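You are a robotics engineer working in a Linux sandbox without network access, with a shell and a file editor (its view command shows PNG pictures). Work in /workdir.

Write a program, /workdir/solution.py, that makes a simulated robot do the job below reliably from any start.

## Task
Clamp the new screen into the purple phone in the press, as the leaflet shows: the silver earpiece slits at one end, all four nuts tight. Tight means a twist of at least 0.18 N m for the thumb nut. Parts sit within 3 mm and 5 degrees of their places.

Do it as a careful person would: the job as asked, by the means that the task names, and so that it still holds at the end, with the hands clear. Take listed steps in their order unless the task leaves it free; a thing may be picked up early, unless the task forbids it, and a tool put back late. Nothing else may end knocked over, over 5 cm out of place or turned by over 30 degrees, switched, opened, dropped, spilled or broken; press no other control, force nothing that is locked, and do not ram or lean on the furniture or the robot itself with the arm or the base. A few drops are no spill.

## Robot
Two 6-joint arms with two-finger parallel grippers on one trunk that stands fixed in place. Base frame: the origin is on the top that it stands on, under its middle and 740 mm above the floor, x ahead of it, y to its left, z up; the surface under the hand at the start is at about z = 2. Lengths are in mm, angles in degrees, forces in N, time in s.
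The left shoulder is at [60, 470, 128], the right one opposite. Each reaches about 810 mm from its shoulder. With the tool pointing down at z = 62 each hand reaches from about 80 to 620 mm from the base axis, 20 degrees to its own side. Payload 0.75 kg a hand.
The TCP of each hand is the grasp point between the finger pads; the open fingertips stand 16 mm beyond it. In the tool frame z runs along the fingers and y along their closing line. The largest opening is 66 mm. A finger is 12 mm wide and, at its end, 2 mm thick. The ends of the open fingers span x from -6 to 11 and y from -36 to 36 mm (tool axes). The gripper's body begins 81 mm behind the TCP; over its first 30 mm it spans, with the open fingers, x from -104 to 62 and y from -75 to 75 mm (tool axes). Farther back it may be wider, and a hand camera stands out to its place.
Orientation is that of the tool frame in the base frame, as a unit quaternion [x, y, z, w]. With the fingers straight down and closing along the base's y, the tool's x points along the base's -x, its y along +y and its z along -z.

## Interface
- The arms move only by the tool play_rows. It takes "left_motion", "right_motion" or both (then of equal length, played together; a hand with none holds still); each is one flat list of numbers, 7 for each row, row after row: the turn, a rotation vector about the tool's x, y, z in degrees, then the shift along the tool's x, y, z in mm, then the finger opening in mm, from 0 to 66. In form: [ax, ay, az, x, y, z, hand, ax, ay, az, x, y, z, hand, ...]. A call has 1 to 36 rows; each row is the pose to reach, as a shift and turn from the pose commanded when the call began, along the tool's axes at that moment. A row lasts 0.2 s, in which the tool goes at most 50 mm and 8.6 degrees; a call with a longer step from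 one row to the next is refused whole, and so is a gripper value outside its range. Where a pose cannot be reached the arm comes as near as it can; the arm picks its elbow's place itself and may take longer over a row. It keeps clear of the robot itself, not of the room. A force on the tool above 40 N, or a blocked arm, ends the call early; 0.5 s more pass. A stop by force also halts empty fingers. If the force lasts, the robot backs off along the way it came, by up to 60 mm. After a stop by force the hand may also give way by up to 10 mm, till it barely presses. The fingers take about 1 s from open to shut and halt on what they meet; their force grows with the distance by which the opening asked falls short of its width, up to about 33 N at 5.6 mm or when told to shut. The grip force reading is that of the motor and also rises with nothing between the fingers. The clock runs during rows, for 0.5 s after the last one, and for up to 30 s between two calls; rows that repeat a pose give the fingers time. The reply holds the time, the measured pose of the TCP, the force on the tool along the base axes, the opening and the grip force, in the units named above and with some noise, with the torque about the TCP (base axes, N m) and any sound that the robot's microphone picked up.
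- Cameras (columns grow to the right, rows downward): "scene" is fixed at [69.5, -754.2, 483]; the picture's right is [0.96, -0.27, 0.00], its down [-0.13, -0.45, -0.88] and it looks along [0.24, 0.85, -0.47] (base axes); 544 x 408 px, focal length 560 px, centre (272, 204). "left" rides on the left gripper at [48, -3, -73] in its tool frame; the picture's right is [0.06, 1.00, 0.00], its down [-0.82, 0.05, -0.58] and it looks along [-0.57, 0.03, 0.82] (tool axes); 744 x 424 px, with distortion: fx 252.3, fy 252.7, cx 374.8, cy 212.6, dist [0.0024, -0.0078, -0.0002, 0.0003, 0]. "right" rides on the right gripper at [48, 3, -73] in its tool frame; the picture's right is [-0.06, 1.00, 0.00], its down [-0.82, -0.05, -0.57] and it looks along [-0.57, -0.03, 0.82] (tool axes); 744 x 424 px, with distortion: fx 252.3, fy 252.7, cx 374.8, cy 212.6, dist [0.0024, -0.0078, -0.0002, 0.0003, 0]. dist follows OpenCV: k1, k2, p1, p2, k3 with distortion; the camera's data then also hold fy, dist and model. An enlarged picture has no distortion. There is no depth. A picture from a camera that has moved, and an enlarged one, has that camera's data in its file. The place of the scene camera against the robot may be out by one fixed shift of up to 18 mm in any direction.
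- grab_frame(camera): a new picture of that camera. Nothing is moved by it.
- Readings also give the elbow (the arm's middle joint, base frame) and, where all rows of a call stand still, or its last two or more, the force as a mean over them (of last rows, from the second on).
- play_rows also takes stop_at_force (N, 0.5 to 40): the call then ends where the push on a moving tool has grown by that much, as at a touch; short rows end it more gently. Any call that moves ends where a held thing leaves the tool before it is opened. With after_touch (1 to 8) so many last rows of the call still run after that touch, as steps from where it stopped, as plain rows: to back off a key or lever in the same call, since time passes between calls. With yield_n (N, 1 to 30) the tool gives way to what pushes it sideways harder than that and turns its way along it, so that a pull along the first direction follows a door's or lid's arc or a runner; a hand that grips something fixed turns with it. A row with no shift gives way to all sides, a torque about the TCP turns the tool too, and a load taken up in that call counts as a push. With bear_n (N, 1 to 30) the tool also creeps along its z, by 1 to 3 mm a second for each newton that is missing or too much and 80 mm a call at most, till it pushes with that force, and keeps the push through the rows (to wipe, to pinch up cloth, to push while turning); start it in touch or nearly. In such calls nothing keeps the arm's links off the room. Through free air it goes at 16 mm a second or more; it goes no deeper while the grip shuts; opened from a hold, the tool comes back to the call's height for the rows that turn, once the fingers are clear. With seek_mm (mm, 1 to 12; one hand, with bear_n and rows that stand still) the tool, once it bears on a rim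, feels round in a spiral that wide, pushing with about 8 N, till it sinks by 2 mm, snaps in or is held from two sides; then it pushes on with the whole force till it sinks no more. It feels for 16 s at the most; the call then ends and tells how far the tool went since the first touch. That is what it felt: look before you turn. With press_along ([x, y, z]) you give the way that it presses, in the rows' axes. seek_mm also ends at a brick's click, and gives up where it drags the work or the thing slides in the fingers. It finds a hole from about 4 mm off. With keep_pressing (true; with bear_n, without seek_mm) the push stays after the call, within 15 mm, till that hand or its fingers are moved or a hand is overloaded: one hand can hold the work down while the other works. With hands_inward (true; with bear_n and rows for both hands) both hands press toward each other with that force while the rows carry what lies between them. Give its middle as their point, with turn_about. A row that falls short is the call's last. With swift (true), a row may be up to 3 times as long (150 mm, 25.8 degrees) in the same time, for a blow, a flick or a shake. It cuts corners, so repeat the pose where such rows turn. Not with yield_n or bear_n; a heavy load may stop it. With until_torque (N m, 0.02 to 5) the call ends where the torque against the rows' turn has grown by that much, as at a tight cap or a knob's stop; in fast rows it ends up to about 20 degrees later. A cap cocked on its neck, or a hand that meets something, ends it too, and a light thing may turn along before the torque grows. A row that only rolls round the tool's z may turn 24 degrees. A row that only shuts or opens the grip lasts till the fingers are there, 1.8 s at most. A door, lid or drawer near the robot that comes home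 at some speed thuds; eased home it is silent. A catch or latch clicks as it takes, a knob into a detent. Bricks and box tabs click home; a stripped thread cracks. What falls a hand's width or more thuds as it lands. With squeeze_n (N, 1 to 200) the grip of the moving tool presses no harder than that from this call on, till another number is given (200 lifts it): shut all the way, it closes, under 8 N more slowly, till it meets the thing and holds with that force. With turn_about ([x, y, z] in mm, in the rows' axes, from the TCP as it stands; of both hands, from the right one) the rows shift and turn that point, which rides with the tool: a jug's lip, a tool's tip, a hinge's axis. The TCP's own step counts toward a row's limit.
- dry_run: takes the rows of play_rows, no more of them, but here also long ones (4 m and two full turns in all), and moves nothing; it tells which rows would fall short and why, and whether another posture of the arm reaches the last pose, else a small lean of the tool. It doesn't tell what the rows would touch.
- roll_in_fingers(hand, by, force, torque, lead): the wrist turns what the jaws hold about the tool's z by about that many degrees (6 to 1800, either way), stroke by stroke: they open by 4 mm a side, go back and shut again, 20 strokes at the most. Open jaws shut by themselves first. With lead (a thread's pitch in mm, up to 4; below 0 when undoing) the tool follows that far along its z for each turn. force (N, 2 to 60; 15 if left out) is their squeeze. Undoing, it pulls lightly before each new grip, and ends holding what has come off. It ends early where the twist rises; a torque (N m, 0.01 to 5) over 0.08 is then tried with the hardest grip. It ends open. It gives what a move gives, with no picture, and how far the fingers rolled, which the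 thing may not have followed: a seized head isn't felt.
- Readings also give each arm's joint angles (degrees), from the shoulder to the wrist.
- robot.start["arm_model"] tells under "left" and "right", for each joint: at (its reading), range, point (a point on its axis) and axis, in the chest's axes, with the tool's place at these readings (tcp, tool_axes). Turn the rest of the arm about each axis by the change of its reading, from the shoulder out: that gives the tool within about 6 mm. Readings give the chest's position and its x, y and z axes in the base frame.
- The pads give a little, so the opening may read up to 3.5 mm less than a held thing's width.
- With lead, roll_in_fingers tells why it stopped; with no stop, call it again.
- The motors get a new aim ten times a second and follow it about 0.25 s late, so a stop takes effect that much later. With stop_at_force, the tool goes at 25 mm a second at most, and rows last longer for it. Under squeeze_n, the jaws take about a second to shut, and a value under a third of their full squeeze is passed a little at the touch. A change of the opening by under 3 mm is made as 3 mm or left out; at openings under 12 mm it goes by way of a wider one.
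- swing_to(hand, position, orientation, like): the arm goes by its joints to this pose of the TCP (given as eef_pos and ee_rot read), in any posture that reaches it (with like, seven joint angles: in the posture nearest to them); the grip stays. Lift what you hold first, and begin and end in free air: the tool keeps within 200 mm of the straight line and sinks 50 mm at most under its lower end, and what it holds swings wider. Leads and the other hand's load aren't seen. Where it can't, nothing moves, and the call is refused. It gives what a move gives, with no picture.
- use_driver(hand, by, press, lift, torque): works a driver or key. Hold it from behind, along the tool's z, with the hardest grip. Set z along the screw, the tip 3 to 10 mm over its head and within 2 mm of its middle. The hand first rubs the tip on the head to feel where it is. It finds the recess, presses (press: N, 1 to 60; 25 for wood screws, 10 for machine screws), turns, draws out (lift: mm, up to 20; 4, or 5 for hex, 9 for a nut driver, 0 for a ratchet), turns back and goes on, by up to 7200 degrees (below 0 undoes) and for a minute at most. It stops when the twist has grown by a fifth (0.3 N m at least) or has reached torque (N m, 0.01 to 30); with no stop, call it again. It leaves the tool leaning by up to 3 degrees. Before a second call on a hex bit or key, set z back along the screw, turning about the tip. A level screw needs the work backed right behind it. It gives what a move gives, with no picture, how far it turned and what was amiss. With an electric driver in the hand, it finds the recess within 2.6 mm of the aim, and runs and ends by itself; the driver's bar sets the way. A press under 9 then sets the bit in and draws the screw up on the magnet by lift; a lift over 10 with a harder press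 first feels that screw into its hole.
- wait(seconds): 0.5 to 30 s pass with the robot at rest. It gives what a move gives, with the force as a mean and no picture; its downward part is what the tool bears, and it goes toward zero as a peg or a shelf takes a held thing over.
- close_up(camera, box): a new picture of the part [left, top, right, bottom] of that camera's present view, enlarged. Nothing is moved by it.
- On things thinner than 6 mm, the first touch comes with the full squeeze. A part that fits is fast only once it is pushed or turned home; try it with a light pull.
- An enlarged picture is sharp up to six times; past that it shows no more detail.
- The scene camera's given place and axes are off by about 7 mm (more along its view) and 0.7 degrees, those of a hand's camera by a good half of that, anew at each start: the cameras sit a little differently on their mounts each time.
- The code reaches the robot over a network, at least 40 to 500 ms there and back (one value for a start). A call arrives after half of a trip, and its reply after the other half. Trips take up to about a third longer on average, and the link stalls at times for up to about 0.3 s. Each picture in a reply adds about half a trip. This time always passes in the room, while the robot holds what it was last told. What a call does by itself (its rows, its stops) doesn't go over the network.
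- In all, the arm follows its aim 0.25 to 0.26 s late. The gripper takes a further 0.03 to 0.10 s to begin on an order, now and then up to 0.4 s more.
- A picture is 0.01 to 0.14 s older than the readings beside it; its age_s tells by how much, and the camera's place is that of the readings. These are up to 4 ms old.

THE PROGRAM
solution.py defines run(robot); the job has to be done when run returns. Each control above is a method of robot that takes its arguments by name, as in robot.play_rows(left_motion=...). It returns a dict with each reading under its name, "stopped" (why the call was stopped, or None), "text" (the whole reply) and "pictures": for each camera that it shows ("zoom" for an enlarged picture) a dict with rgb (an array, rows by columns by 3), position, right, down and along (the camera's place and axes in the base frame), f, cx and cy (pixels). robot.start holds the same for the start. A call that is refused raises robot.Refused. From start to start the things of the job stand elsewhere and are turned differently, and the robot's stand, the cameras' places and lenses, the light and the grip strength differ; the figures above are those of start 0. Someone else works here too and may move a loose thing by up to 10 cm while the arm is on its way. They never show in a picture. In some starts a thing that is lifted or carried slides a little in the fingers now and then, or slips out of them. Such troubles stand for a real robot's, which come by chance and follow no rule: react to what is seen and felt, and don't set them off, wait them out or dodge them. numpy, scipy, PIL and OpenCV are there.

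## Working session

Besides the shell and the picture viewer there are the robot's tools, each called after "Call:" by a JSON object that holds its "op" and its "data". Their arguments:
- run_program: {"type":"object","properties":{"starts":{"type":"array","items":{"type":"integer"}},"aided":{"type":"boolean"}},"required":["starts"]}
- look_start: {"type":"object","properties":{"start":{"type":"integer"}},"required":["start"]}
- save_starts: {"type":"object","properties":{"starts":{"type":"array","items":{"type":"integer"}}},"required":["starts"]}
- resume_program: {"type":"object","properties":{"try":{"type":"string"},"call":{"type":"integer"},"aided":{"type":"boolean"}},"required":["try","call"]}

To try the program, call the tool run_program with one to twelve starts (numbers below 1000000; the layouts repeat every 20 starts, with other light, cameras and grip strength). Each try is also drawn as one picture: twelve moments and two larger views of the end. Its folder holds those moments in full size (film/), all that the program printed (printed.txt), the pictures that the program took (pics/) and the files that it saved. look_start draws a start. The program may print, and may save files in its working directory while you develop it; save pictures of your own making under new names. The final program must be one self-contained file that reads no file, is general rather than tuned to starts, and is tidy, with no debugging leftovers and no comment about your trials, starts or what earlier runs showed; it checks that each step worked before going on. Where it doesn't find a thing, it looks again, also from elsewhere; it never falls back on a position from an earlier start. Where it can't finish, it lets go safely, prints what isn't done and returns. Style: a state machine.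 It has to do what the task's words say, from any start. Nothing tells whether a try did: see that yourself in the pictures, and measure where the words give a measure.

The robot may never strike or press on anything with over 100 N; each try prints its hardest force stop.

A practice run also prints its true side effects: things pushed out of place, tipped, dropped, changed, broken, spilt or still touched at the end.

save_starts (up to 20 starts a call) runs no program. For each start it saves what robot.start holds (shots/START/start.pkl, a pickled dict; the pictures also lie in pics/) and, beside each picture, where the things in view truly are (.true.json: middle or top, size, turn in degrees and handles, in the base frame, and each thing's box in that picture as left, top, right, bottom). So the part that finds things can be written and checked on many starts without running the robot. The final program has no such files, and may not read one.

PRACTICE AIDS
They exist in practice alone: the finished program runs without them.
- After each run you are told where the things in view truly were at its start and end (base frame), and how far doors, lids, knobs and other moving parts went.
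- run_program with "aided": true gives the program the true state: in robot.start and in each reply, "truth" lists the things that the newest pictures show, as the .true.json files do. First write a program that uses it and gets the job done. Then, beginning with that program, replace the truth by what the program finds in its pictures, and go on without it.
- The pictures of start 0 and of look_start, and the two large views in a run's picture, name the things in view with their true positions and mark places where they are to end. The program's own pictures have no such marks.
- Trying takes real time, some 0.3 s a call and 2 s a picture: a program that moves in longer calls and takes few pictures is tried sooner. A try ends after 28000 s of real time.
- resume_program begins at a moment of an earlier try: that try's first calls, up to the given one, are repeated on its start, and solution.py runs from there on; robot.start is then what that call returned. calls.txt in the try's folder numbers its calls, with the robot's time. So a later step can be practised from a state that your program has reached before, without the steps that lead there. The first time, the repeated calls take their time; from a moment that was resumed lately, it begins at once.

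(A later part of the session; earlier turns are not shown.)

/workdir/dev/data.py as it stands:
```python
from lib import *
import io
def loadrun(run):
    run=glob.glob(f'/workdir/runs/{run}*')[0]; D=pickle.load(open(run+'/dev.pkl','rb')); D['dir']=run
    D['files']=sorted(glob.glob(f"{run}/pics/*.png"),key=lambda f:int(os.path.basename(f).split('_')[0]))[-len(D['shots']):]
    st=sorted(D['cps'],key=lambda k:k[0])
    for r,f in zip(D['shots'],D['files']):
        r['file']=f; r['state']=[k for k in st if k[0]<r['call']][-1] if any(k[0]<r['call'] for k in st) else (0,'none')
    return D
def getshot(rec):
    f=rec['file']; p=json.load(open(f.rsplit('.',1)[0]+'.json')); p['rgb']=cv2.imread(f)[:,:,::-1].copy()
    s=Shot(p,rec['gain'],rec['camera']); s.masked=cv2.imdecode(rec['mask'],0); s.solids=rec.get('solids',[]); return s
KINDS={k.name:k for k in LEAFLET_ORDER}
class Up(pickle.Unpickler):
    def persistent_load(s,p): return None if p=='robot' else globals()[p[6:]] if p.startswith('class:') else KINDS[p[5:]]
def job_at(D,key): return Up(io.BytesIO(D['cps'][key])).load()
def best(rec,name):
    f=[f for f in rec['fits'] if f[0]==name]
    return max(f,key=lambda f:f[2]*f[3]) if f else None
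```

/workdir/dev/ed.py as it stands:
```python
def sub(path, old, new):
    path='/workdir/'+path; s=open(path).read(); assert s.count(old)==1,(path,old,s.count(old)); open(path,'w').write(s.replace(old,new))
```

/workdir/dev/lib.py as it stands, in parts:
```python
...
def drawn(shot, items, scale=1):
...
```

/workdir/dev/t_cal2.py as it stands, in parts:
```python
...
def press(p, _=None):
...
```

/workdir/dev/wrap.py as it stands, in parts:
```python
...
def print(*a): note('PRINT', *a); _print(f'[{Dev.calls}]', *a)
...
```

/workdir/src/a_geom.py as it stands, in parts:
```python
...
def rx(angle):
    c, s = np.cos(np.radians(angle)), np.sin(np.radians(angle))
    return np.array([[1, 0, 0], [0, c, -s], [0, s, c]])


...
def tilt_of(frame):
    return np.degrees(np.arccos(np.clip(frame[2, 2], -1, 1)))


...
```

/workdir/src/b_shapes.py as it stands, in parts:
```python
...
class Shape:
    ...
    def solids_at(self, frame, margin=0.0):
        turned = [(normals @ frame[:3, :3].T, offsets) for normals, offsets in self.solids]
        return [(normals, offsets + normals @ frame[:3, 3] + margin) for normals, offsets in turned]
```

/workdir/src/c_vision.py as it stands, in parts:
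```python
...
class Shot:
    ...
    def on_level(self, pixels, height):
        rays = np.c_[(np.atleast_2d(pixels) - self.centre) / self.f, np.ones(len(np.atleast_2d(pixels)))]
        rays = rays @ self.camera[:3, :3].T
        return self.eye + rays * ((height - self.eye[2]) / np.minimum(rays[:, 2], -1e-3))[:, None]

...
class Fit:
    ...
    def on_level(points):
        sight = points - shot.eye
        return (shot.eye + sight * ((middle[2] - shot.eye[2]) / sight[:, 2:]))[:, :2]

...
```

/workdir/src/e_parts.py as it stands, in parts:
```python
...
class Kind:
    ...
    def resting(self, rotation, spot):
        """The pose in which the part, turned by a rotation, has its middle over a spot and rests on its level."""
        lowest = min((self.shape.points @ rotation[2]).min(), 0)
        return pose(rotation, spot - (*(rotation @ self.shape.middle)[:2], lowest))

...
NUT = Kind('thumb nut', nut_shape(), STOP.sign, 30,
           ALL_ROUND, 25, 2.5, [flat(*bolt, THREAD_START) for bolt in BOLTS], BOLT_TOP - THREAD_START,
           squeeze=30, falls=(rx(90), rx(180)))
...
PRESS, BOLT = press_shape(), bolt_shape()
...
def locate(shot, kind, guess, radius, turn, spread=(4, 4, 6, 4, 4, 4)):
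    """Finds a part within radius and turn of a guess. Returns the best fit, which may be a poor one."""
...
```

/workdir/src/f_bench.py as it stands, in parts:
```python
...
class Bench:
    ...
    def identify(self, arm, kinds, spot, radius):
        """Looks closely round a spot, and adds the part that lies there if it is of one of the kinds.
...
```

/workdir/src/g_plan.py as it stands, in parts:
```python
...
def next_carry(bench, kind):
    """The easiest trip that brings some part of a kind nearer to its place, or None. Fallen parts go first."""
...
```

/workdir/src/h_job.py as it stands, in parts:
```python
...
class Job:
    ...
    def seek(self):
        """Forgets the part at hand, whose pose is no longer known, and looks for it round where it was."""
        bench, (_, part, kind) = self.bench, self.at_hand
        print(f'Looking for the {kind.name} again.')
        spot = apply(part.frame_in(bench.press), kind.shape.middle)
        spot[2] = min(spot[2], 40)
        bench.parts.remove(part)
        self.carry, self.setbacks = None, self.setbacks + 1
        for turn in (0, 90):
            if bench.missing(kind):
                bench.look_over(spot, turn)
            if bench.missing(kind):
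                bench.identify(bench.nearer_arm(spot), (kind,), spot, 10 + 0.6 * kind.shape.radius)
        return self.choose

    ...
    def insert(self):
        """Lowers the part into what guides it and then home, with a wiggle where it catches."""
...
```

View /workdir/runs/041_start53/film.png

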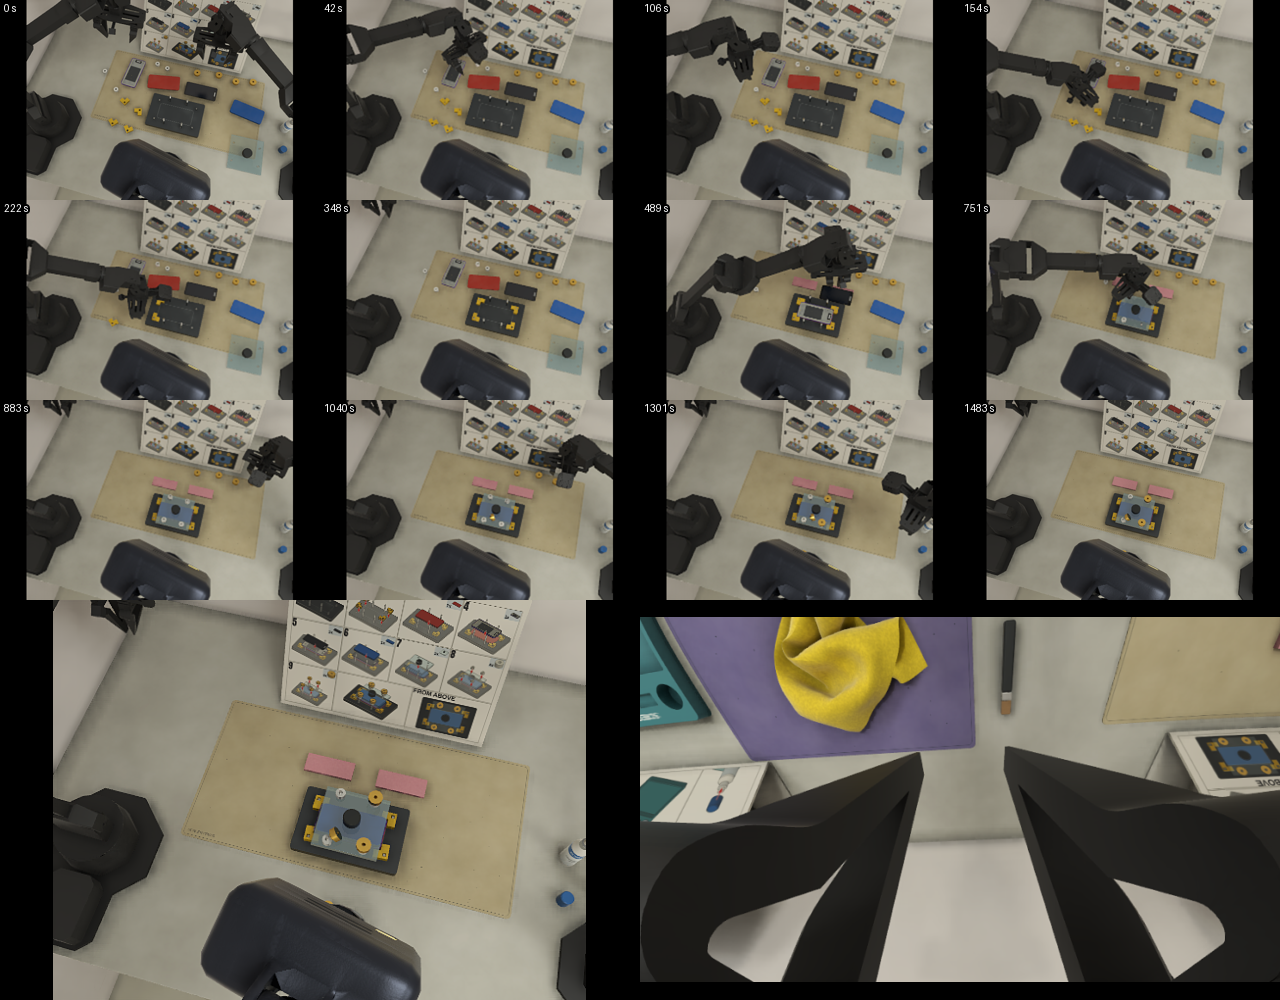

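```bash
cd /workdir/dev; cat > /tmp/t.py <<'E'
import sys; sys.path.insert(0,'/workdir/dev')
from data import *
D=loadrun('041_start53')
for r in D['shots']:
    if r['call']==753:
        s=getshot(r); print(s.on_level(np.array([[392.,8.]]),12), s.eye)
j=job_at(D,sorted(D['cps'])[-1]); print(j.bench.press[:3,3], j.bench.origin)
p=np.array([[0,0,12.]])
for r in D['shots']:
    s=getshot(r)
    if abs(s.f-252)<15:
        pass
E
python3 /tmp/t.py; cat ../src/e_parts.py
```

```text
[[44.57 36.18 12.  ]] [ 69.56  27.23 319.22]
[193.02  32.79  18.  ] [193.34  32.28   0.  ]
# ---------------------------------------------------------------------------------------------
# The press and the parts. The press's frame lies in the middle of its top face, y along its length.
# ---------------------------------------------------------------------------------------------

PRESS_TOP, BOLT_TOP, THREAD_START, NUT_SEAT, PITCH = 18.0, 49.65, 46.6, 41.5, 1.0
CORNERS = ((1, 1), (-1, 1), (-1, -1), (1, -1))
BOLTS = [(46.0 * x, 32.0 * y) for x, y in CORNERS]
PEGS = [(37.8 * x, 70.8 * y) for x, y in CORNERS]
SLIT_AT = 53.9


def press_shape():
    shape = Shape().prism(rounded(129.5, 199.5, 5.3, steps=3), -15.5, -0.7, 6)
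    shape.ring(rounded(59.67, 125.46, 6.3, steps=3), 0, 4, 'line')
    for bolt, peg in zip(BOLTS, PEGS):
        shape.ring(polygon(2.08, 10, bolt), BOLT_TOP, 2, 'mark', 'bolt').solid(polygon(2.9, 8, bolt), 0, 48)
        shape.walls(polygon(3.02, 24, bolt), 35, 47.3, 3, 'bolt').ring(rounded(3.73, 3.73, 0, peg), 8.7, 1.5, 'mark', 'peg')
    return shape


def bolt_shape():
    """A bolt's end: its flat tip, the shank's outline and the far side of the round shoulder between them."""
    shape = Shape((0, 0, BOLT_TOP)).ring(polygon(2.08, 20), BOLT_TOP, 1, 'mark').walls(polygon(3.02, 24), 42.5, 47.3, 0.7)
    shoulder = polygon(2.75, 24)
    for a, b in zip(shoulder, np.roll(shoulder, -1, 0)):
        shape.edge((*a, 48.6), (*b, 48.6), [unit(np.r_[-(a + b), -1])] * 2, 1)
    return shape


def stop_shape():
    outline = np.array([(7.0, 7), (-20, 7), (-20, -7), (-7, -7), (-7, -20), (7, -20)])
    shape = Shape((-6.5, -6.5, 11)).ring(outline, 11, 1.5).ring(outline, 0, 3, 'foot')
    shape.ring(rounded(6.63, 6.63, 0), 11, 1.5, 'mark')
    return shape.solid(rounded(27, 14, 0, (-6.5, 0)), 0, 11).solid(rounded(14, 27, 0, (0, -6.5)), 0, 11)


def purple_edge(inside, outside):
    return inside @ (0.5, -1, 0.5) > np.maximum(outside @ (0.5, -1, 0.5), 0) + 3


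def slab_shape(length, width, height, radius, colour):
    outline = rounded(length, width, radius)
    shape = Shape((0, 0, height), lambda inside, outside: colour(inside)).ring(outline, height, 3)
    return shape.ring(outline, 0, 20, 'under').solid(outline, 0, height - 0.1)


def phone_shape():
    outline = rounded(126.65, 60.35, 7.8)
    shape = Shape((0, 0, 6.6), purple_edge).ring(outline, 6.6, 3).ring(outline, 0, 20, 'under').solid(outline, 0, 4.8)
    shape.ring(rounded(65.46, 43.3, 2, (-6.95, 0), 1), 5.27, 3, 'mark')
    shape.ring(rounded(10.7, 25.5, 0.5, (53.1, 0), 1), 5, 3, 'mark')
    return shape.ring(rounded(4.3, 17.8, 1.9, (53.7, 0), 2), 5, 2, 'mark', 'slit')


def screen_shape():
    return slab_shape(122, 56.26, 2.95, 5.8, dark).ring(rounded(4.2, 18.4, 2, (SLIT_AT, 0), 2), 2.95, 2, 'mark', 'slit')


def plate_shape():
    outline, knob = rounded(120, 116, 0), polygon(16, 24)
    shape = Shape((0, 0, 10)).ring(outline, 10, 5).ring(outline, 0, 5, 'foot')
    for x, y in BOLTS:
        shape.ring(polygon(4.2, 12, (y, x)), 10, 3, 'mark')
    return shape.ring(knob, 33.5, 4).ring(knob, 19, 4, 'foot').solid(knob, 19, 33.5)


def ring_shape(radius, sides, bottom, top, hole):
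    outline = polygon(radius, sides)
    shape = Shape((0, 0, top)).prism(outline, bottom, top, 1.3).walls(outline, bottom + 1, top - 1, 2)
    return shape.ring(polygon(hole, 20), top, 2, 'mark').ring(polygon(hole, 20), 0, 2, 'under')


def nut_shape():
    boss = polygon(7, 24)
    return ring_shape(13, 12, 4, 14, 3.35).ring(boss, 0, 2, 'foot').walls(boss, 0, 4, 2).solid(boss, 0, 4)


def yellow(view):
    red, green, blue = cv2.split(view)
    return (blue < 0.5 * red) & (green > 0.55 * red) & (red > 60)


def red(view):
    return (view[..., 0] > 1.8 * view[..., 1]) & (view[..., 0] > 50)


def blue(view):
    return (view[..., 2] > 1.6 * view[..., 0]) & (view[..., 2] > 60)


def dark(view):
    return view.max(2) < 100


def pierced(view):
    """Small dark spots in something white."""
    filled = cv2.morphologyEx(view[..., 2], cv2.MORPH_CLOSE, np.ones((7, 7), np.uint8))
    return (filled > 135) & (view[..., 2] < 0.62 * filled)


class Kind:
    """One kind of part: how it looks, how it is held and where it goes.

    sign: (test of the colour, height, least and most area) of the patch by which it is spotted.
    period: the turn after which it fits its place again.
    holds: (x, y, yaw) of the grips; tips: how far over its underside the fingertips go.
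    places: its poses in the press; entry: how far over its place it meets what guides it.
    floor: how far over its place the fingertips have to stay; from there it drops in.
    falls: the rotations, other than upright, in which it may come to rest.
    """

    def __init__(self, name, shape, sign, period, holds, width, tips, places, entry,
                 squeeze=20, lean=20, floor=0, falls=()):
        self.name, self.shape, self.sign, self.period, self.falls = name, shape, sign, period, falls
        self.width, self.tips, self.places, self.entry, self.squeeze = width, tips, places, entry, squeeze
        self.height, self.floor = shape.points[:, 2].max(), floor
        self.grips = [(hand_down((x, y, tips + 0.12 * max(abs(tilt) - 4, 0)), yaw, tilt) @ flat(x=-3),
                       0.2 * abs(tilt) + 4 * (abs(x) > 10))
                      for x, y, yaw in holds for tilt in (0, 4, -4, 10, -10, 20, -20, 30, -30) if abs(tilt) <= lean]

    def turned(self, frame, yaw):
        """The frame turned about the upright line through the middle of the shape."""
        middle = apply(frame, self.shape.middle)
        return flat(*middle, yaw) @ flat(*-middle) @ frame

    def resting(self, rotation, spot):
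        """The pose in which the part, turned by a rotation, has its middle over a spot and rests on its level."""
        lowest = min((self.shape.points @ rotation[2]).min(), 0)
        return pose(rotation, spot - (*(rotation @ self.shape.middle)[:2], lowest))

    def squashed(self, width):
        """The same kind, as it looks when the fingers squash it to a width."""
        kind, shape = copy.copy(self), copy.copy(self.shape)
        kind.shape, shape.points = shape, shape.points * (1, width / self.width, 1)
        return kind

    def box(self, frame, margin):
        """The corners of a box round the part."""
        low, high = self.shape.points.min(0), self.shape.points.max(0)
        return apply(frame, list(itertools.product(*zip(low - (margin, margin, 0), high + (margin, margin, 0)))))

    def spans(self, frame, points, margin=0):
        """Which points lie over or under the part in a pose."""
        outline, spots = (apply(inverse(levelled(frame)), them)[..., :2] for them in (apply(frame, self.shape.points), points))
        return ((spots > outline.min(0) - margin) & (spots < outline.max(0) + margin)).all(-1)

    def misplacement(self, frame, goal):
        """How far a pose is off a goal: sideways, in height, in tilt and in turn."""
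        gap = inverse(goal) @ frame
        turn = abs(wrapped(yaw_of(gap), self.period)) * (self.period > 90)
        return np.array([np.linalg.norm(gap[:2, 3]), gap[2, 3], tilt_of(gap), turn])

    def fills(self, width):
        """Whether shut fingers with this opening can have the part between them."""
        return self.width - 5.5 < width < self.width + 2.2


ACROSS = [(x, 0, yaw) for x in (0, 25, -25) for yaw in (0, 180)]
ALL_ROUND = [(0, 0, yaw) for yaw in range(0, 360, 30)]
STOP = Kind('corner stop', stop_shape(), (yellow, 11, 200, 2200), 360,
            [(0, -6.5, 0), (0, -6.5, 180), (-6.5, 0, 90), (-6.5, 0, 270)], 27, 3.0,
            [flat(*peg, 0, 90 * k) for k, peg in enumerate(PEGS)], 9.0, lean=30)
BASE_PAD = Kind('base pad', slab_shape(124.7, 58.85, 4.3, 6.8, red), (red, 10, 4500, 12000), 180,
                ACROSS, 59, 1.2, [flat(yaw=-90)], 11.0, squeeze=14, lean=10)
PHONE = Kind('phone', phone_shape(), (dark, 8, 1700, 4200), 360,
             ACROSS, 60, 1.8, [flat(z=5, yaw=-90)], 6.0, squeeze=30, lean=10)
SCREEN = Kind('screen', screen_shape(), (dark, 10, 3500, 11000), 360,
              ACROSS, 56.5, 0.6, [flat(z=10.5, yaw=-90)], 2.5, squeeze=14, lean=4, floor=2.5)
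TOP_PAD = Kind('top pad', slab_shape(120.3, 56, 6.9, 6.8, blue), (blue, 10, 4500, 12000), 180,
               ACROSS, 56, 2.0, [flat(z=13.5, yaw=-90)], 4.5, squeeze=14)
PLATE = Kind('pressure plate', plate_shape(), (dark, 32, 550, 1900), 180,
             ALL_ROUND, 32, 20.0, [flat(z=20.3, yaw=-90)], BOLT_TOP - 20.3, squeeze=30)
SPACER = Kind('spacer', ring_shape(9, 20, 0, 10, 3.64), (pierced, 12, 8, 110), 30,
              ALL_ROUND, 18, 2.0, [flat(*bolt, 31.5) for bolt in BOLTS], BOLT_TOP - 31.5, floor=4.5, falls=(rx(90),))
NUT = Kind('thumb nut', nut_shape(), STOP.sign, 30,
           ALL_ROUND, 25, 2.5, [flat(*bolt, THREAD_START) for bolt in BOLTS], BOLT_TOP - THREAD_START,
           squeeze=30, falls=(rx(90), rx(180)))
SLABS = (BASE_PAD, PHONE, SCREEN, TOP_PAD)
LEAFLET_ORDER = (STOP, *SLABS, PLATE, SPACER, NUT)
PRESS, BOLT = press_shape(), bolt_shape()
RIM = Shape((0, 0, 8)).ring(rounded(123.9, 58.36, 6.8), 8, 3, 'line')
SLIT = Shape((SLIT_AT, 0, 8.45)).ring(rounded(4.2, 18.4, 2, (SLIT_AT, 0), 2), 8.45, 1.5, 'mark')


class Part:
    """A part that has been found. Once it is in the press, its frame is kept in the press's frame."""

    def __init__(self, kind, frame):
        self.kind, self.frame, self.place = kind, frame, None
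        self.tries, self.inspected = 0, False

    @property
    def stance(self):
        """The pose that grips refer to: level, unless the part clearly leans on something."""
        return self.frame if np.radians(tilt_of(self.frame)) * self.kind.shape.radius > 3 else levelled(self.frame)

    @property
    def fallen(self):
        return self.kind in (*SLABS, SPACER, NUT) and tilt_of(self.frame) > 25

    def frame_in(self, press):
        return self.frame if self.place is None else press @ self.frame

    def covers(self, spot, press, margin):
        return self.kind.spans(self.frame_in(press), spot, margin)


def slit_shows(shot, shape, frame):
    """1 if the bright earpiece slit shows where a pose has it, -1 if it does not, 0 if that end is hidden."""
    level = shape.points[shape.group == 'slit'][0, 2]
    spots = apply(frame, [(SLIT_AT + 1.5 * x, y, level) for x in range(-5, 6) for y in (-5, 0, 5)])
    grey = shot.colours(shot.pixels(spots)).reshape(11, 9).mean(1)
    if (grey[3:-3] - np.maximum(grey[:-6], grey[6:])).max() > 60:
        return 1
    return -int(shot.shows(spots[9:-9]).all())


def locate(shot, kind, guess, radius, turn, spread=(4, 4, 6, 4, 4, 4)):
    """Finds a part within radius and turn of a guess. Returns the best fit, which may be a poor one."""
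    shape, small = kind.shape, kind.shape.radius < 30
    step = 6 if small else 3
    reach = min(turn, kind.period / 2 if tilt_of(guess) < 25 else 180)
    guesses = [kind.turned(guess, yaw) for yaw in step * np.arange(-(reach // step), reach // step + 1)]
    matches = match(shot, shape, guesses, radius, 0.6 if small else 1.2)
    starts = [frame for _, frame in matches[:3]] + [guess]
    best = max((Fit([shot], shape, start, spread) for start in starts), key=lambda fit: fit.merit)
    if 'slit' in shape.group:
        other = kind.turned(best.frame, 180)
        if slit_shows(shot, shape, other) > slit_shows(shot, shape, best.frame):
            return Fit([shot], shape, other, spread)
    return best


def locate_leaning(shots, kind, guess):
    """The best fit of a slab in shots from several sides; it may lean far out of the guessed pose."""
    starts = [guess @ pose(lean, (0, 0, 0)) for lean in (np.eye(3), rx(35), rx(-35), ry(35), ry(-35))]
    fits = [Fit(shots, kind.shape, start, (30, 30, 10, 20, 20, 20), reaches=(24, 16, 12, 8, 4, 2)) for start in starts]
    return max(fits + [Fit(shots, kind.shape, guess, (4, 4, 6, 8, 8, 8))], key=lambda fit: fit.merit)


def locate_press(shot, guess):
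    """The best fit of the press near a guess whose height is well known."""
    starts = (guess, match(shot, PRESS, [guess], 10, 1.0)[0][1])
    fits = [Fit([shot], PRESS, guess, (0.3, 0.3, 0.6, 3, 3, 0.4), start, reaches)
            for start in starts for reaches in ((3, 2, 2), (8, 4, 2))]
    return max(fits, key=lambda fit: fit.count - 5 * (fit.frame[2, 3] - guess[2, 3]) ** 2)


def search_press(shot, guess, radius, turn, rise, accept):
    """The first accepted fit of the press within radius, turn and rise of a guess, or None."""
    guesses = [guess @ flat(z=z, yaw=yaw) for z in range(-rise, rise + 1, 12) for yaw in range(-turn, turn + 1, 4)]
    fits = (Fit([shot], PRESS, start, (4, 4, 4, 20, 20, 20), reaches=(10, 6, 4, 2))
            for _, start in match(shot, PRESS, guesses, radius, 3)[:10])
    return next(filter(accept, fits), None)


def screen_seat(shot, phone):
    """Whether the screen lies within the phone's rim, and else the shift that should bring it there."""
    rim = Fit([shot], RIM, phone, (0.3, 0.3, 1, 2, 2, 0.5), reaches=(10, 6, 4, 2))
    slit = Fit([shot], SLIT, match(shot, SLIT, [rim.frame], 10, 0.4)[0][1], (0.01, 0.01, 0.01, 3, 3, 0.01))
    offset = (inverse(rim.frame) @ slit.frame)[:2, 3] + (0.5, 0)
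    seated = rim.quality > 0.8 and slit.quality > 0.7 and (np.abs(offset) < (1.2, 0.9)).all()
    return seated, -phone[:2, :2] @ (offset + 1.5 * np.sign(offset))
```

```bash
cd /workdir/dev; cat > /tmp/e.py <<'E'
import sys; sys.path.insert(0,'/workdir/dev')
from ed import sub
sub('src/e_parts.py',"squeeze=30, falls=(rx(90), rx(180)))","squeeze=30, falls=(rx(45), rx(90), rx(135), rx(180)))")
sub('src/h_job.py',"        self.carry, self.setbacks = None, self.setbacks + 1\n","        self.carry, self.setbacks, self.searches = None, self.setbacks + 1, 0\n")
E
python3 /tmp/e.py; cd ..; python3 build.py; cd dev; cat > /tmp/t.py <<'E'
import sys,time; sys.path.insert(0,'/workdir/dev')
from data import *
D=loadrun('041_start53')
key=[k for k in sorted(D['cps']) if k[1]=='choose'][-1]
for call in (746,750,751,754,755,672,688):
    for r in D['shots']:
        if r['call']==call:
            j=job_at(D,key); b=j.bench; s=getshot(r)
            class A: 
                def shoot(self,*a,**k): return s
            n=len(b.parts); t=time.time()
            b.identify(A(),(NUT,),np.array([154.,55,40]),18)
            print(call,len(b.parts)-n,[(p.frame[:3,3].round(1),round(tilt_of(p.frame))) for p in b.parts[n:]],round(time.time()-t,1))
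            if call==750 and len(b.parts)>n:
                c=next_carry(b,NUT); print(c and (c.cost,c.shift,c.arm.name,c.goal is not None and tilt_of(c.goal)))
E
python3 /tmp/t.py; head -12 lib.py
```

```text
1973 lines
746 0 [] 9.2
750 0 [] 8.9
751 0 [] 9.2
754 0 [] 8.9
755 0 [] 8.4
672 0 [] 9.2
688 1 [(array([158.3,  44.4,  60.5]), 91)] 8.9
import sys, glob, pickle, json, os
for f in sorted(glob.glob('/workdir/src/[a-z]_*.py')): exec(compile(open(f).read(), f, 'exec'))
from util import load, pic, sheet, show
np.set_printoptions(precision=2, suppress=True, linewidth=200)
def cam_read(p): return pose(Rotation.from_matrix(np.c_[p['right'], p['down'], p['along']]).as_matrix(), p['position'])
def drawn(shot, items, scale=1):
    im = np.clip(shot.image, 0, 255).astype(np.uint8).copy()
    im[shot.masked > 0] = (im[shot.masked > 0] * 0.7 + np.array([0, 0, 60])).astype(np.uint8)
    if scale != 1: im = cv2.resize(im, None, fx=scale, fy=scale, interpolation=cv2.INTER_CUBIC)
    for shape, frame in items:
        t = Trace(shot, shape, frame).search(2)
        for u, ok, d in zip(t.pixels, t.found, t.offset):
```

```bash
cd /workdir/dev; cat > /tmp/t.py <<'E'
import sys,time; sys.path.insert(0,'/workdir/dev')
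from data import *
import data, lib
D=loadrun('041_start53')
key=[k for k in sorted(D['cps']) if k[1]=='choose'][-1]
ims=[]
for call in (746,750,751,754,755):
    for r in D['shots']:
        if r['call']==call:
            j=job_at(D,key); b=j.bench; s=getshot(r); s.solids=PRESS.solids_at(b.press)
            fits=[]
            for lv in (43,53):
              for a in (45,70,90,110,135):
                g=NUT.resting(rx(a),np.array([152.,52,lv])); fits.append(locate(s,NUT,g,18,180))
            f=max(fits,key=lambda f:f.merit); print(call,round(f.quality,2),f.count,f.frame[:3,3],tilt_of(f.frame))
            ims.append(drawn(s,[(NUT.shape,f.frame)]))
H=np.vstack([np.hstack([cv2.resize(i,(744,424)) for i in ims[k:k+2]]) for k in (0,2)])
cv2.imwrite('/workdir/tmp/a.png',H[:,:,::-1])
E
python3 /tmp/t.py; cat ../src/c_vision.py | sed -n 75,194p
```

```text
746 1.0 113 [153.69  58.5   57.53] 62.849672393998425
750 0.98 124 [154.19  58.85  58.47] 62.539743315743095
751 0.98 124 [154.14  58.95  58.34] 62.57271911553299
754 0.99 123 [154.14  58.97  58.11] 62.563772210909036
755 0.98 122 [154.39  58.99  57.94] 62.56330977518601
    for normals, offsets in solids:
        room, rate = offsets - start @ normals.T, sight @ normals.T
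        reach = room / np.where(np.abs(rate) < 1e-9, 1e-9, rate)
        enter = np.where(rate < 0, reach, 0).max(1).clip(0)
        leave = np.where(rate >= 0, reach, 1).min(1).clip(None, 1)
        result |= enter < leave
    return result


class Trace:
    """The edge points of a shape that a shot should show when the shape has a given pose."""

    def __init__(self, shot, shape, frame):
        eye = apply(inverse(frame), shot.eye)
        keep = shape.visible_from(eye)
        keep[keep] = shot.shows(apply(frame, shape.points[keep]))
        self.shot, self.points, self.line = shot, shape.points[keep], shape.line[keep]
        self.group, self.tint = shape.group[keep], shape.tint
        self.pixels = shot.pixels(apply(frame, self.points))
        along = unit(shot.pixels(apply(frame, self.points + 0.05 * shape.tangents[keep])) - self.pixels)
        self.normals = np.c_[along[:, 1], -along[:, 0]]

    def search(self, reach):
        """Looks across each edge point for the nearest clear edge or bright line."""
        count = len(self.points)
        self.offset, self.found = np.zeros(count), np.zeros(count, bool)
        if not count:
            return self
        steps = np.arange(-reach - 3, reach + 4)
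        along = np.c_[-self.normals[:, 1], self.normals[:, 0]]
        across = self.pixels[:, None] + self.normals[:, None] * steps[:, None]
        profile = sum(self.shot.colours(across + side * along[:, None]) for side in (-1.5, 0, 1.5)) / 3
        grey = profile.mean(2)
        response = np.where(self.line[:, None], 2 * grey[:, 2:-2] - grey[:, :-4] - grey[:, 4:],
                            np.linalg.norm(profile[:, 1:-3] - profile[:, 3:-1], axis=2)).clip(0)
        if self.tint:
            response *= self.tint(profile[:, 4:], profile[:, :-4]) | (self.group != 'top')[:, None]
        before, here, after = response[:, :-2], response[:, 1:-1], response[:, 2:]
        steps = steps[3:-3]
        merit = here / (here + 2 * EDGE_CONTRAST) * np.exp(-0.5 * (steps / (0.9 * reach)) ** 2)
        best = np.argmax(merit * ((here >= before) & (here >= after)), 1)
        a, b, c = (values[np.arange(count), best] for values in (before, here, after))
        self.offset = steps[best] + np.clip(0.5 * (a - c) / np.minimum(a - 2 * b + c, -1e-6), -1, 1)
        self.found = (b > 0.5 * EDGE_CONTRAST) & (b >= a) & (b >= c)
        return self

    def equations(self, frame):
        """Misfit in pixels of each found edge, and its change with a step of the frame."""
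        shot, normals = self.shot, self.normals[self.found]
        arms = self.points[self.found] @ frame[:3, :3].T
        local = apply(inverse(shot.camera), arms + frame[:3, 3])
        depth = np.maximum(local[:, 2:], 1.0)
        ideal = local[:, :2] / depth
        misfit = ((shot.f * ideal + shot.centre - self.pixels[self.found]) * normals).sum(1) - self.offset[self.found]
        slope = np.c_[normals, -(normals * ideal).sum(1)] * shot.f / depth @ shot.camera[:3, :3].T
        return misfit, np.c_[np.radians(np.cross(arms, slope)), slope]


class Fit:
    """A shape's pose refined on the edges in some shots; spread tells how far off the guess may be."""

    def __init__(self, shots, shape, guess, spread, start=None, reaches=(8, 4, 2)):
        self.frame = guess if start is None else start
        prior = np.diag(1 / np.asarray(spread, float) ** 2)
        for reach in reaches:
            traces = [Trace(shot, shape, self.frame).search(reach) for shot in shots]
            for sweep in range(4):
                misfit, slopes = (np.concatenate(part) for part in zip(*(t.equations(self.frame) for t in traces)))
                weight = 1 / (1 + (misfit / max(reach / (1.5 + sweep), 0.5)) ** 2) ** 2
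                self.information = slopes.T @ (weight[:, None] * slopes)
                pull = slopes.T @ (weight * misfit) + prior @ gap_between(self.frame, guess)
                self.frame = nudged(self.frame, -np.linalg.solve(self.information + prior, pull))
        traces = [Trace(shot, shape, self.frame).search(2) for shot in shots]
        self.good = np.concatenate([t.found & (np.abs(t.offset) < 1.0) for t in traces])
        self.group = np.concatenate([t.group for t in traces])
        self.count = int(self.good.sum())
        self.quality = self.count / max(len(self.good), 12)
        self.merit = self.count * self.quality
        self.spread = np.sqrt(np.diag(np.linalg.inv(self.information + prior)))

    def share(self, group):
        chosen = self.group == group
        return self.good[chosen].sum() / max(chosen.sum(), 1)


def match(shot, shape, guesses, radius, grain):
    """Slides each guessed pose level, by up to radius in steps of grain, to where its edges show best.

    Returns (score, pose) for each guess, the best first.
    """
    middle = apply(guesses[0], shape.middle)
    span = int(np.ceil(radius / grain))
    half = int(1.3 * shape.radius / grain) + span + 4
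    view, known = shot.from_above(middle, half, grain)
    known = cv2.erode(known.astype(np.uint8), np.ones((3, 3), np.uint8))
    du, dv = (cv2.Sobel(view, cv2.CV_32F, *order) / 4 for order in ((1, 0), (0, 1)))
    uu, vv, uv = (du * du).sum(2), (dv * dv).sum(2), (du * dv).sum(2)
    slopes = np.dstack([uu - vv, 2 * uv]) * (known / (uu + vv + EDGE_CONTRAST ** 2))[..., None]
    slopes, known = (np.lib.stride_tricks.sliding_window_view(a, (2 * span + 1,) * 2, (0, 1)) for a in (slopes, known))

    def on_level(points):
        sight = points - shot.eye
        return (shot.eye + sight * ((middle[2] - shot.eye[2]) / sight[:, 2:]))[:, :2]

    results = []
    for guess in guesses:
        keep = shape.visible_from(apply(inverse(guess), shot.eye)) & ~shape.line
        keep[keep] = ~hidden(apply(guess, shape.points[keep]), shot.eye, shot.solids)
        spots = on_level(apply(guess, shape.points[keep]))
        along = unit(on_level(apply(guess, shape.points[keep] + 0.05 * shape.tangents[keep])) - spots)
        column, row = (np.round((spots - middle[:2]) / grain).astype(int) + half - span).clip(0, 2 * (half - span)).T
        doubled = np.c_[along[:, 1] ** 2 - along[:, 0] ** 2, -2 * along[:, 0] * along[:, 1]].astype(np.float32)
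        votes = np.einsum('nk,nkij->nij', doubled, slopes[row, column]).clip(0)
        scores = (votes ** 2).sum(0) / (0.7 * known[row, column].sum(0) + 0.3 * len(row) + 1)
        best = np.unravel_index(np.argmax(scores), scores.shape)
        stretch = (apply(guess, shape.middle)[2] - shot.eye[2]) / (middle[2] - shot.eye[2])
        results.append((scores[best], flat(*((np.array(best[::-1]) - span) * grain * stretch)) @ guess))
    return sorted(results, key=lambda result: -result[0])
```

View /workdir/tmp/a.png

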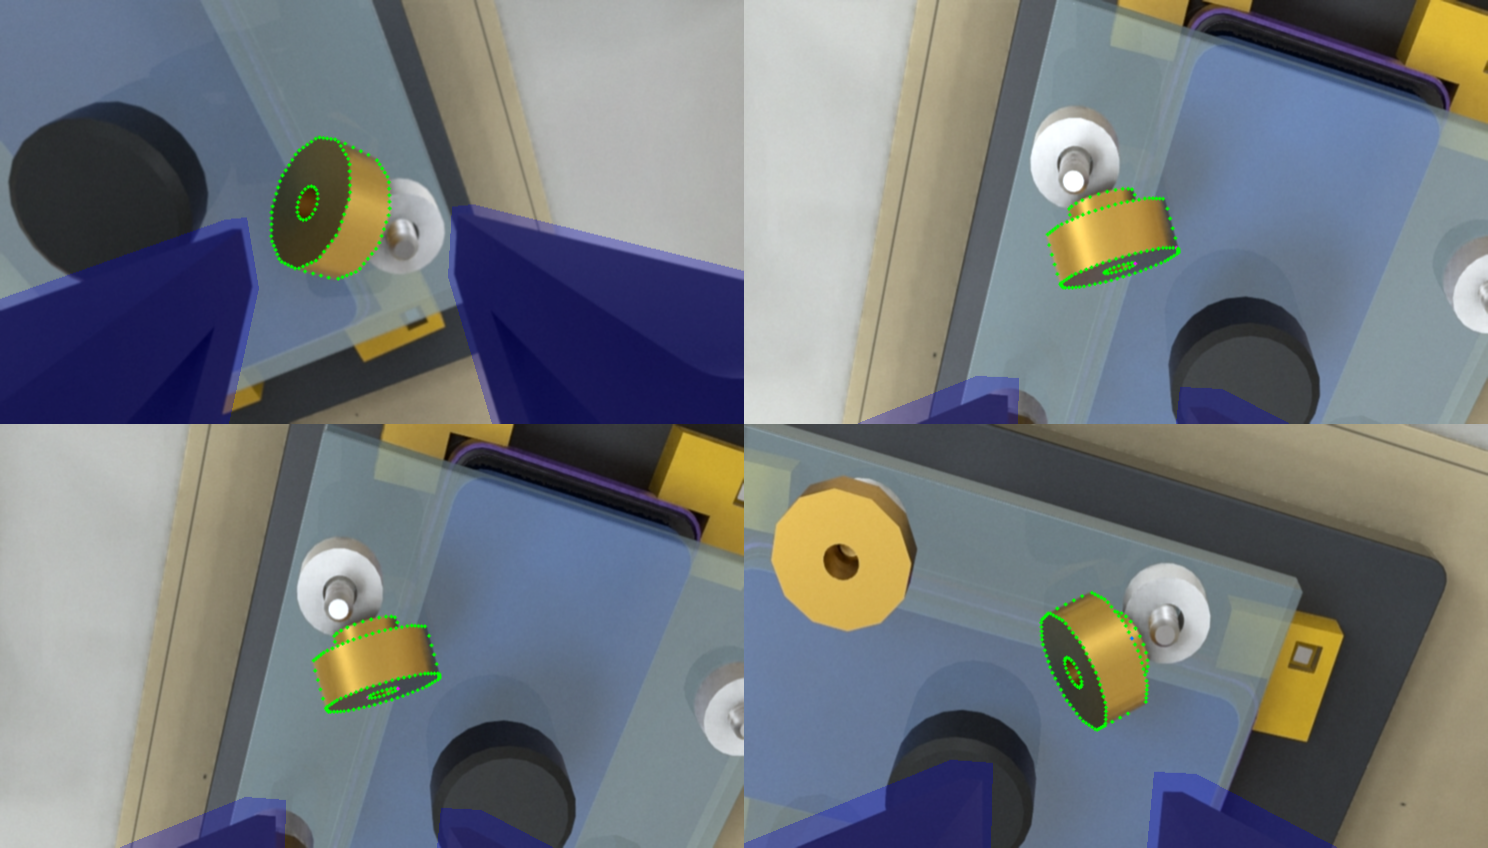

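```bash
cd /workdir/dev; cat > /tmp/e.py <<'E'
import sys; sys.path.insert(0,'/workdir/dev')
from ed import sub
sub('src/e_parts.py',"falls=(rx(45), rx(90), rx(135), rx(180)))","falls=[rx(tilt) for tilt in range(30, 181, 30)])")
E
python3 /tmp/e.py; cd ..; python3 build.py; cd dev; cat > /tmp/t.py <<'E'
import sys,time; sys.path.insert(0,'/workdir/dev')
from data import *
D=loadrun('041_start53')
key=[k for k in sorted(D['cps']) if k[1]=='choose'][-1]
for call in (746,750,751,754,755,688):
    for r in D['shots']:
        if r['call']==call:
            j=job_at(D,key); b=j.bench; s=getshot(r)
            class A: 
                def shoot(self,*a,**k): return s
            n=len(b.parts); t=time.time()
            b.identify(A(),(NUT,),np.array([154.,55,40]),18)
            print(call,len(b.parts)-n,[(p.frame[:3,3].round(1),round(tilt_of(p.frame))) for p in b.parts[n:]],round(time.time()-t,1))
            if call==750 and len(b.parts)>n:
                c=next_carry(b,NUT); print(c and (c.cost,c.shift,c.arm.name,c.goal is not None and tilt_of(c.goal)))
E
python3 /tmp/t.py; cat t_plan.py | head -30; nproc
```

```text
1973 lines
746 1 [(array([153.7,  58.5,  57.5]), 63)] 13.7
750 1 [(array([154.2,  58.8,  58.3]), 63)] 13.2
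(np.float64(3.79949249592939), None, 'right', np.float64(5.502843905887842))
751 1 [(array([154.2,  58.9,  58.1]), 63)] 13.7
754 1 [(array([154.1,  59. ,  58.1]), 63)] 12.9
755 1 [(array([154.4,  59. ,  58. ]), 62)] 13.3
688 1 [(array([158.3,  44.4,  60.5]), 91)] 13.0
from lib import *
import time
def truth(s):
    th=[]
    for c in ('scene','left','right'):
        for t in json.load(open(f'../shots/{s}/pics/000_{c}.true.json'))['things']:
            if not any(t['name']==u['name'] and t['centre']==u['centre'] for u in th): th.append(t)
    return th
K={'corner stop':STOP,'base pad':BASE_PAD,'glued phone body':PHONE,'new screen':SCREEN,'top pad':TOP_PAD,'pressure plate':PLATE,'nylon spacer':SPACER,'thumb nut':NUT}
class R: pass
def setup(s):
    rob=R(); rob.start=pickle.load(open(f'../shots/{s}/start.pkl','rb')); th=truth(s); d={t['name']:t for t in th}
    C=np.array([round((d['new screen']['centre'][0]-120)/50)*50, round((d['new screen']['centre'][1]+42)/50)*50+30])
    B=Bench([Arm(rob,'left'),Arm(rob,'right')],flat(*C,18))
    for t in th:
        k=K[t['name']]; F=flat(*t['centre'][:2],t['foot_top_z'][0],t['yaw']+(90 if k is STOP else 0))@flat(*-k.shape.middle[:2]); B.parts.append(Part(k,F))
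    return B
if __name__=='__main__':
  for s in map(int,sys.argv[1:]):
    B=setup(s); out=[]; t0=time.time()
    for k in LEAFLET_ORDER:
        out.append('|')
        while B.loose(k):
            c=next_carry(B,k)
            if c is None: out.append('FAIL'+str([p.frame[:2,3].round() for p in B.loose(k)])); B.parts=[p for p in B.parts if p not in B.loose(k)]; break
            lean=round(180-tilt_of(c.grip))
            out.append(f"{c.arm.name[0]}{c.cost:.0f}"+(f"/{lean}" if lean else '')+('' if c.place is not None else f"S({c.goal[0,3]:.0f},{c.goal[1,3]:.0f})"))
            c.part.place=c.place; c.part.frame=c.goal if c.place is not None else B.press@c.goal
    print(s,B.origin[:2],' '.join(out),round(time.time()-t0),flush=True)
2
```

```bash
cd /workdir/dev; (python3 t_plan.py 0 1 2 3 4 5 6 7 8 9 > /tmp/p1.txt &  python3 t_plan.py 10 11 12 13 14 15 16 17 18 19 > /tmp/p2.txt; wait); cat /tmp/p1.txt /tmp/p2.txt | cut -c1-170; cat ../build.py
```

```text
0 [250.  30.] | l1 l1 l5/4 l11/30 | l5/4 | l3/4 | r6/4 | r2 | r3/4 | r1 r1 l1 l2 | r3/4 l4/10 l6/20 6
1 [200.  30.] | l1 l2 l4 l6/4 | l5/4 | l3/4 | r2 | r2 | r2 | l1 l2 l2 l4/10 | r1 r2 l3/4 9
2 [250.  30.] | l1 l1 l4 l4/4 | l5/4 | l3/4 | r2 | r2 | r3/4 | l1 l2 l2 | r1 r1 l4/10 r6/20 6
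3 [250. 130.] | l1 l2 l6 l8/30 | l5/4 | l4/4 | l2 | r10S(-160,-220) l3/4 | l10/20 | l1 l1 l2 l3/4 | l3/10 l4/10 r5/20 11
4 [200.  80.] | r1 l1 l4 l7 | l5/4 | l3/4 | l2 | r10/20 | r5/10 | l1 l1 l2 l4/10 | r1 l3/4 r3/4 7
5 [250.  30.] | l1 l2 l4 l5/4 | l5/4 | l3/4 | r2 | r2 | r3 | l1 l1 l2 l2 | r1 l1 r2 7
6 [250.  80.] | l1 l2 l8/30 l9/10 | l5/4 | l4/4 | l4/4 | r5/10 | l6/10 | l1 l1 l2 l2 | r2 l2/4 r5/20 7
7 [200. 130.] | l1 l2 l4 l9/30 | l5/4 | l10/4 | l2 | r10/20 | l5/10 | l1 l2 l4/4 r4/10 | l2 l2 l5/10 7
8 [250.  30.] | l1 l1 l5/4 l11/30 | l5/4 | l3/4 | r2 | r2 | r3/4 | l1 l2 l2 l5 | l4/10 r4/10 r4/10 6
9 [250.  30.] | l1 l1 l4 l5/4 | l5/4 | l3/4 | r4 | r2 | r3 | l1 l1 l2 l3/10 | r2 r2/4 l4/10 7
10 [200.  80.] | r1 l1 l3 l5/4 | l5/4 | l3/4 | l2 | r4/10 | r5/10 | l1 r1 l2 l3/4 | r1 l1 r6/10 7
11 [250. 130.] | l1 l1 l4 l7 | l5/4 | l3/4 | l2 | r10/4S(-160,-40) l3 | l7/20 | l1 l1 l1 l2 | l1 l5/10 r5/20 10
12 [200.  30.] | l1 l1 l4 l7/4 | l5/4 | l3/4 | r2 | r2 | r2 | l1 l2 l3/4 l4/10 | r1 r2 l4/10 7
13 [200.  30.] | l1 l1 l4 l4 | l7/4 | l3/4 | r2 | r2 | r2 | l1 l1 l2 l3/4 | r2 r3/4 r3/10 8
14 [250. 130.] | l1 l3 l3/4 l8/30 | l5/4 | l3/4 | l2 | r10/4S(-160,-40) l3 | l10/20 | l1 l2 l2 l4/10 | l3/4 l3/4 l5/20 12
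15 [200.  80.] | l1 l2 l9 r11/4 | l5/4 | l3/4 | l2 | r4/10 | r5/10 | l1 l2 l4/10 l7/20 | l1 r1 l3/4 7
16 [300.  30.] | l1 l1 l5/4 l6/10 | l5/4 | l3/4 | r3/4 | r6/4 | r4/10 | l1 l1 l1 l4/10 | r1 l5/20 r6/20 6
17 [300.  80.] | l1 l2 l3 l4 | l5/4 | l3/4 | l8/4 | r8/10 | l6/20 | l1 l1 l2 l2 | l3/4 l5/20 r5/20 5
18 [250. 130.] | l1 l1 l3 l8/4 | l5/4 | l3/4 | l2 | r12/20 | l2 | l1 l2 l4/10 l4/10 | l2 l2/4 r5/20 7
19 [200.  30.] | l1 l2/4 l4 l4 | l5/4 | l3/4 | r2 | r2 | r2 | l1 r1 l4/10 l4/10 | r1 l3/4 r3/4 8
"""build.py [final] | [resume RUN CALL STATE] [set 'python code'] [exp file]"""
import sys, glob, pickle, base64, zlib
src = '\n\n'.join(open(f).read().rstrip('\n') + '\n' for f in sorted(glob.glob('/workdir/src/*.py')))
a = sys.argv[1:]
if a[:1] != ['final']:
    settings = ''
    while a:
        if a[0] == 'resume':
            d = glob.glob(f'/workdir/runs/{a[1]}*')[0]; cps = pickle.load(open(d + '/dev.pkl', 'rb'))['cps']
            key = next(k for k in cps if k[0] == int(a[2]) and (k[1] == a[3] or not any(j == (int(a[2]), a[3]) for j in cps)))
            log = pickle.load(open(d + '/dev.pkl', 'rb'))['log']; last = [r for c, n, kw, r in log if c <= key[0] and 'left_eef_pos' in r][-1]
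            settings += f'RESUME.append(({key[0]}, {a[3]!r}, {base64.b64encode(zlib.compress(cps[key]))!r}, {last["left_eef_pos"] + last["right_eef_pos"] + [last["t"]]!r}))\n'; print(d, key); a = a[4:]
        elif a[0] == 'set': settings += a[1] + '\n'; a = a[2:]
        elif a[0] == 'exp': settings += open(a[1]).read() + '\n'; a = a[2:]
    src += open('/workdir/dev/wrap.py').read().replace('#SETTINGS', settings)
compile(src, 'solution.py', 'exec'); open('/workdir/solution.py', 'w').write(src); print(len(src.splitlines()), 'lines')
```

```bash
cd /workdir; rm -rf src_bak_041; cp -r src src_bak_041; python3 build.py; df -h /workdir | tail -1; du -sh runs
```

```text
1973 lines
/dev/vda        252G  7.1G   75G   9% /
5.5G	runs
```

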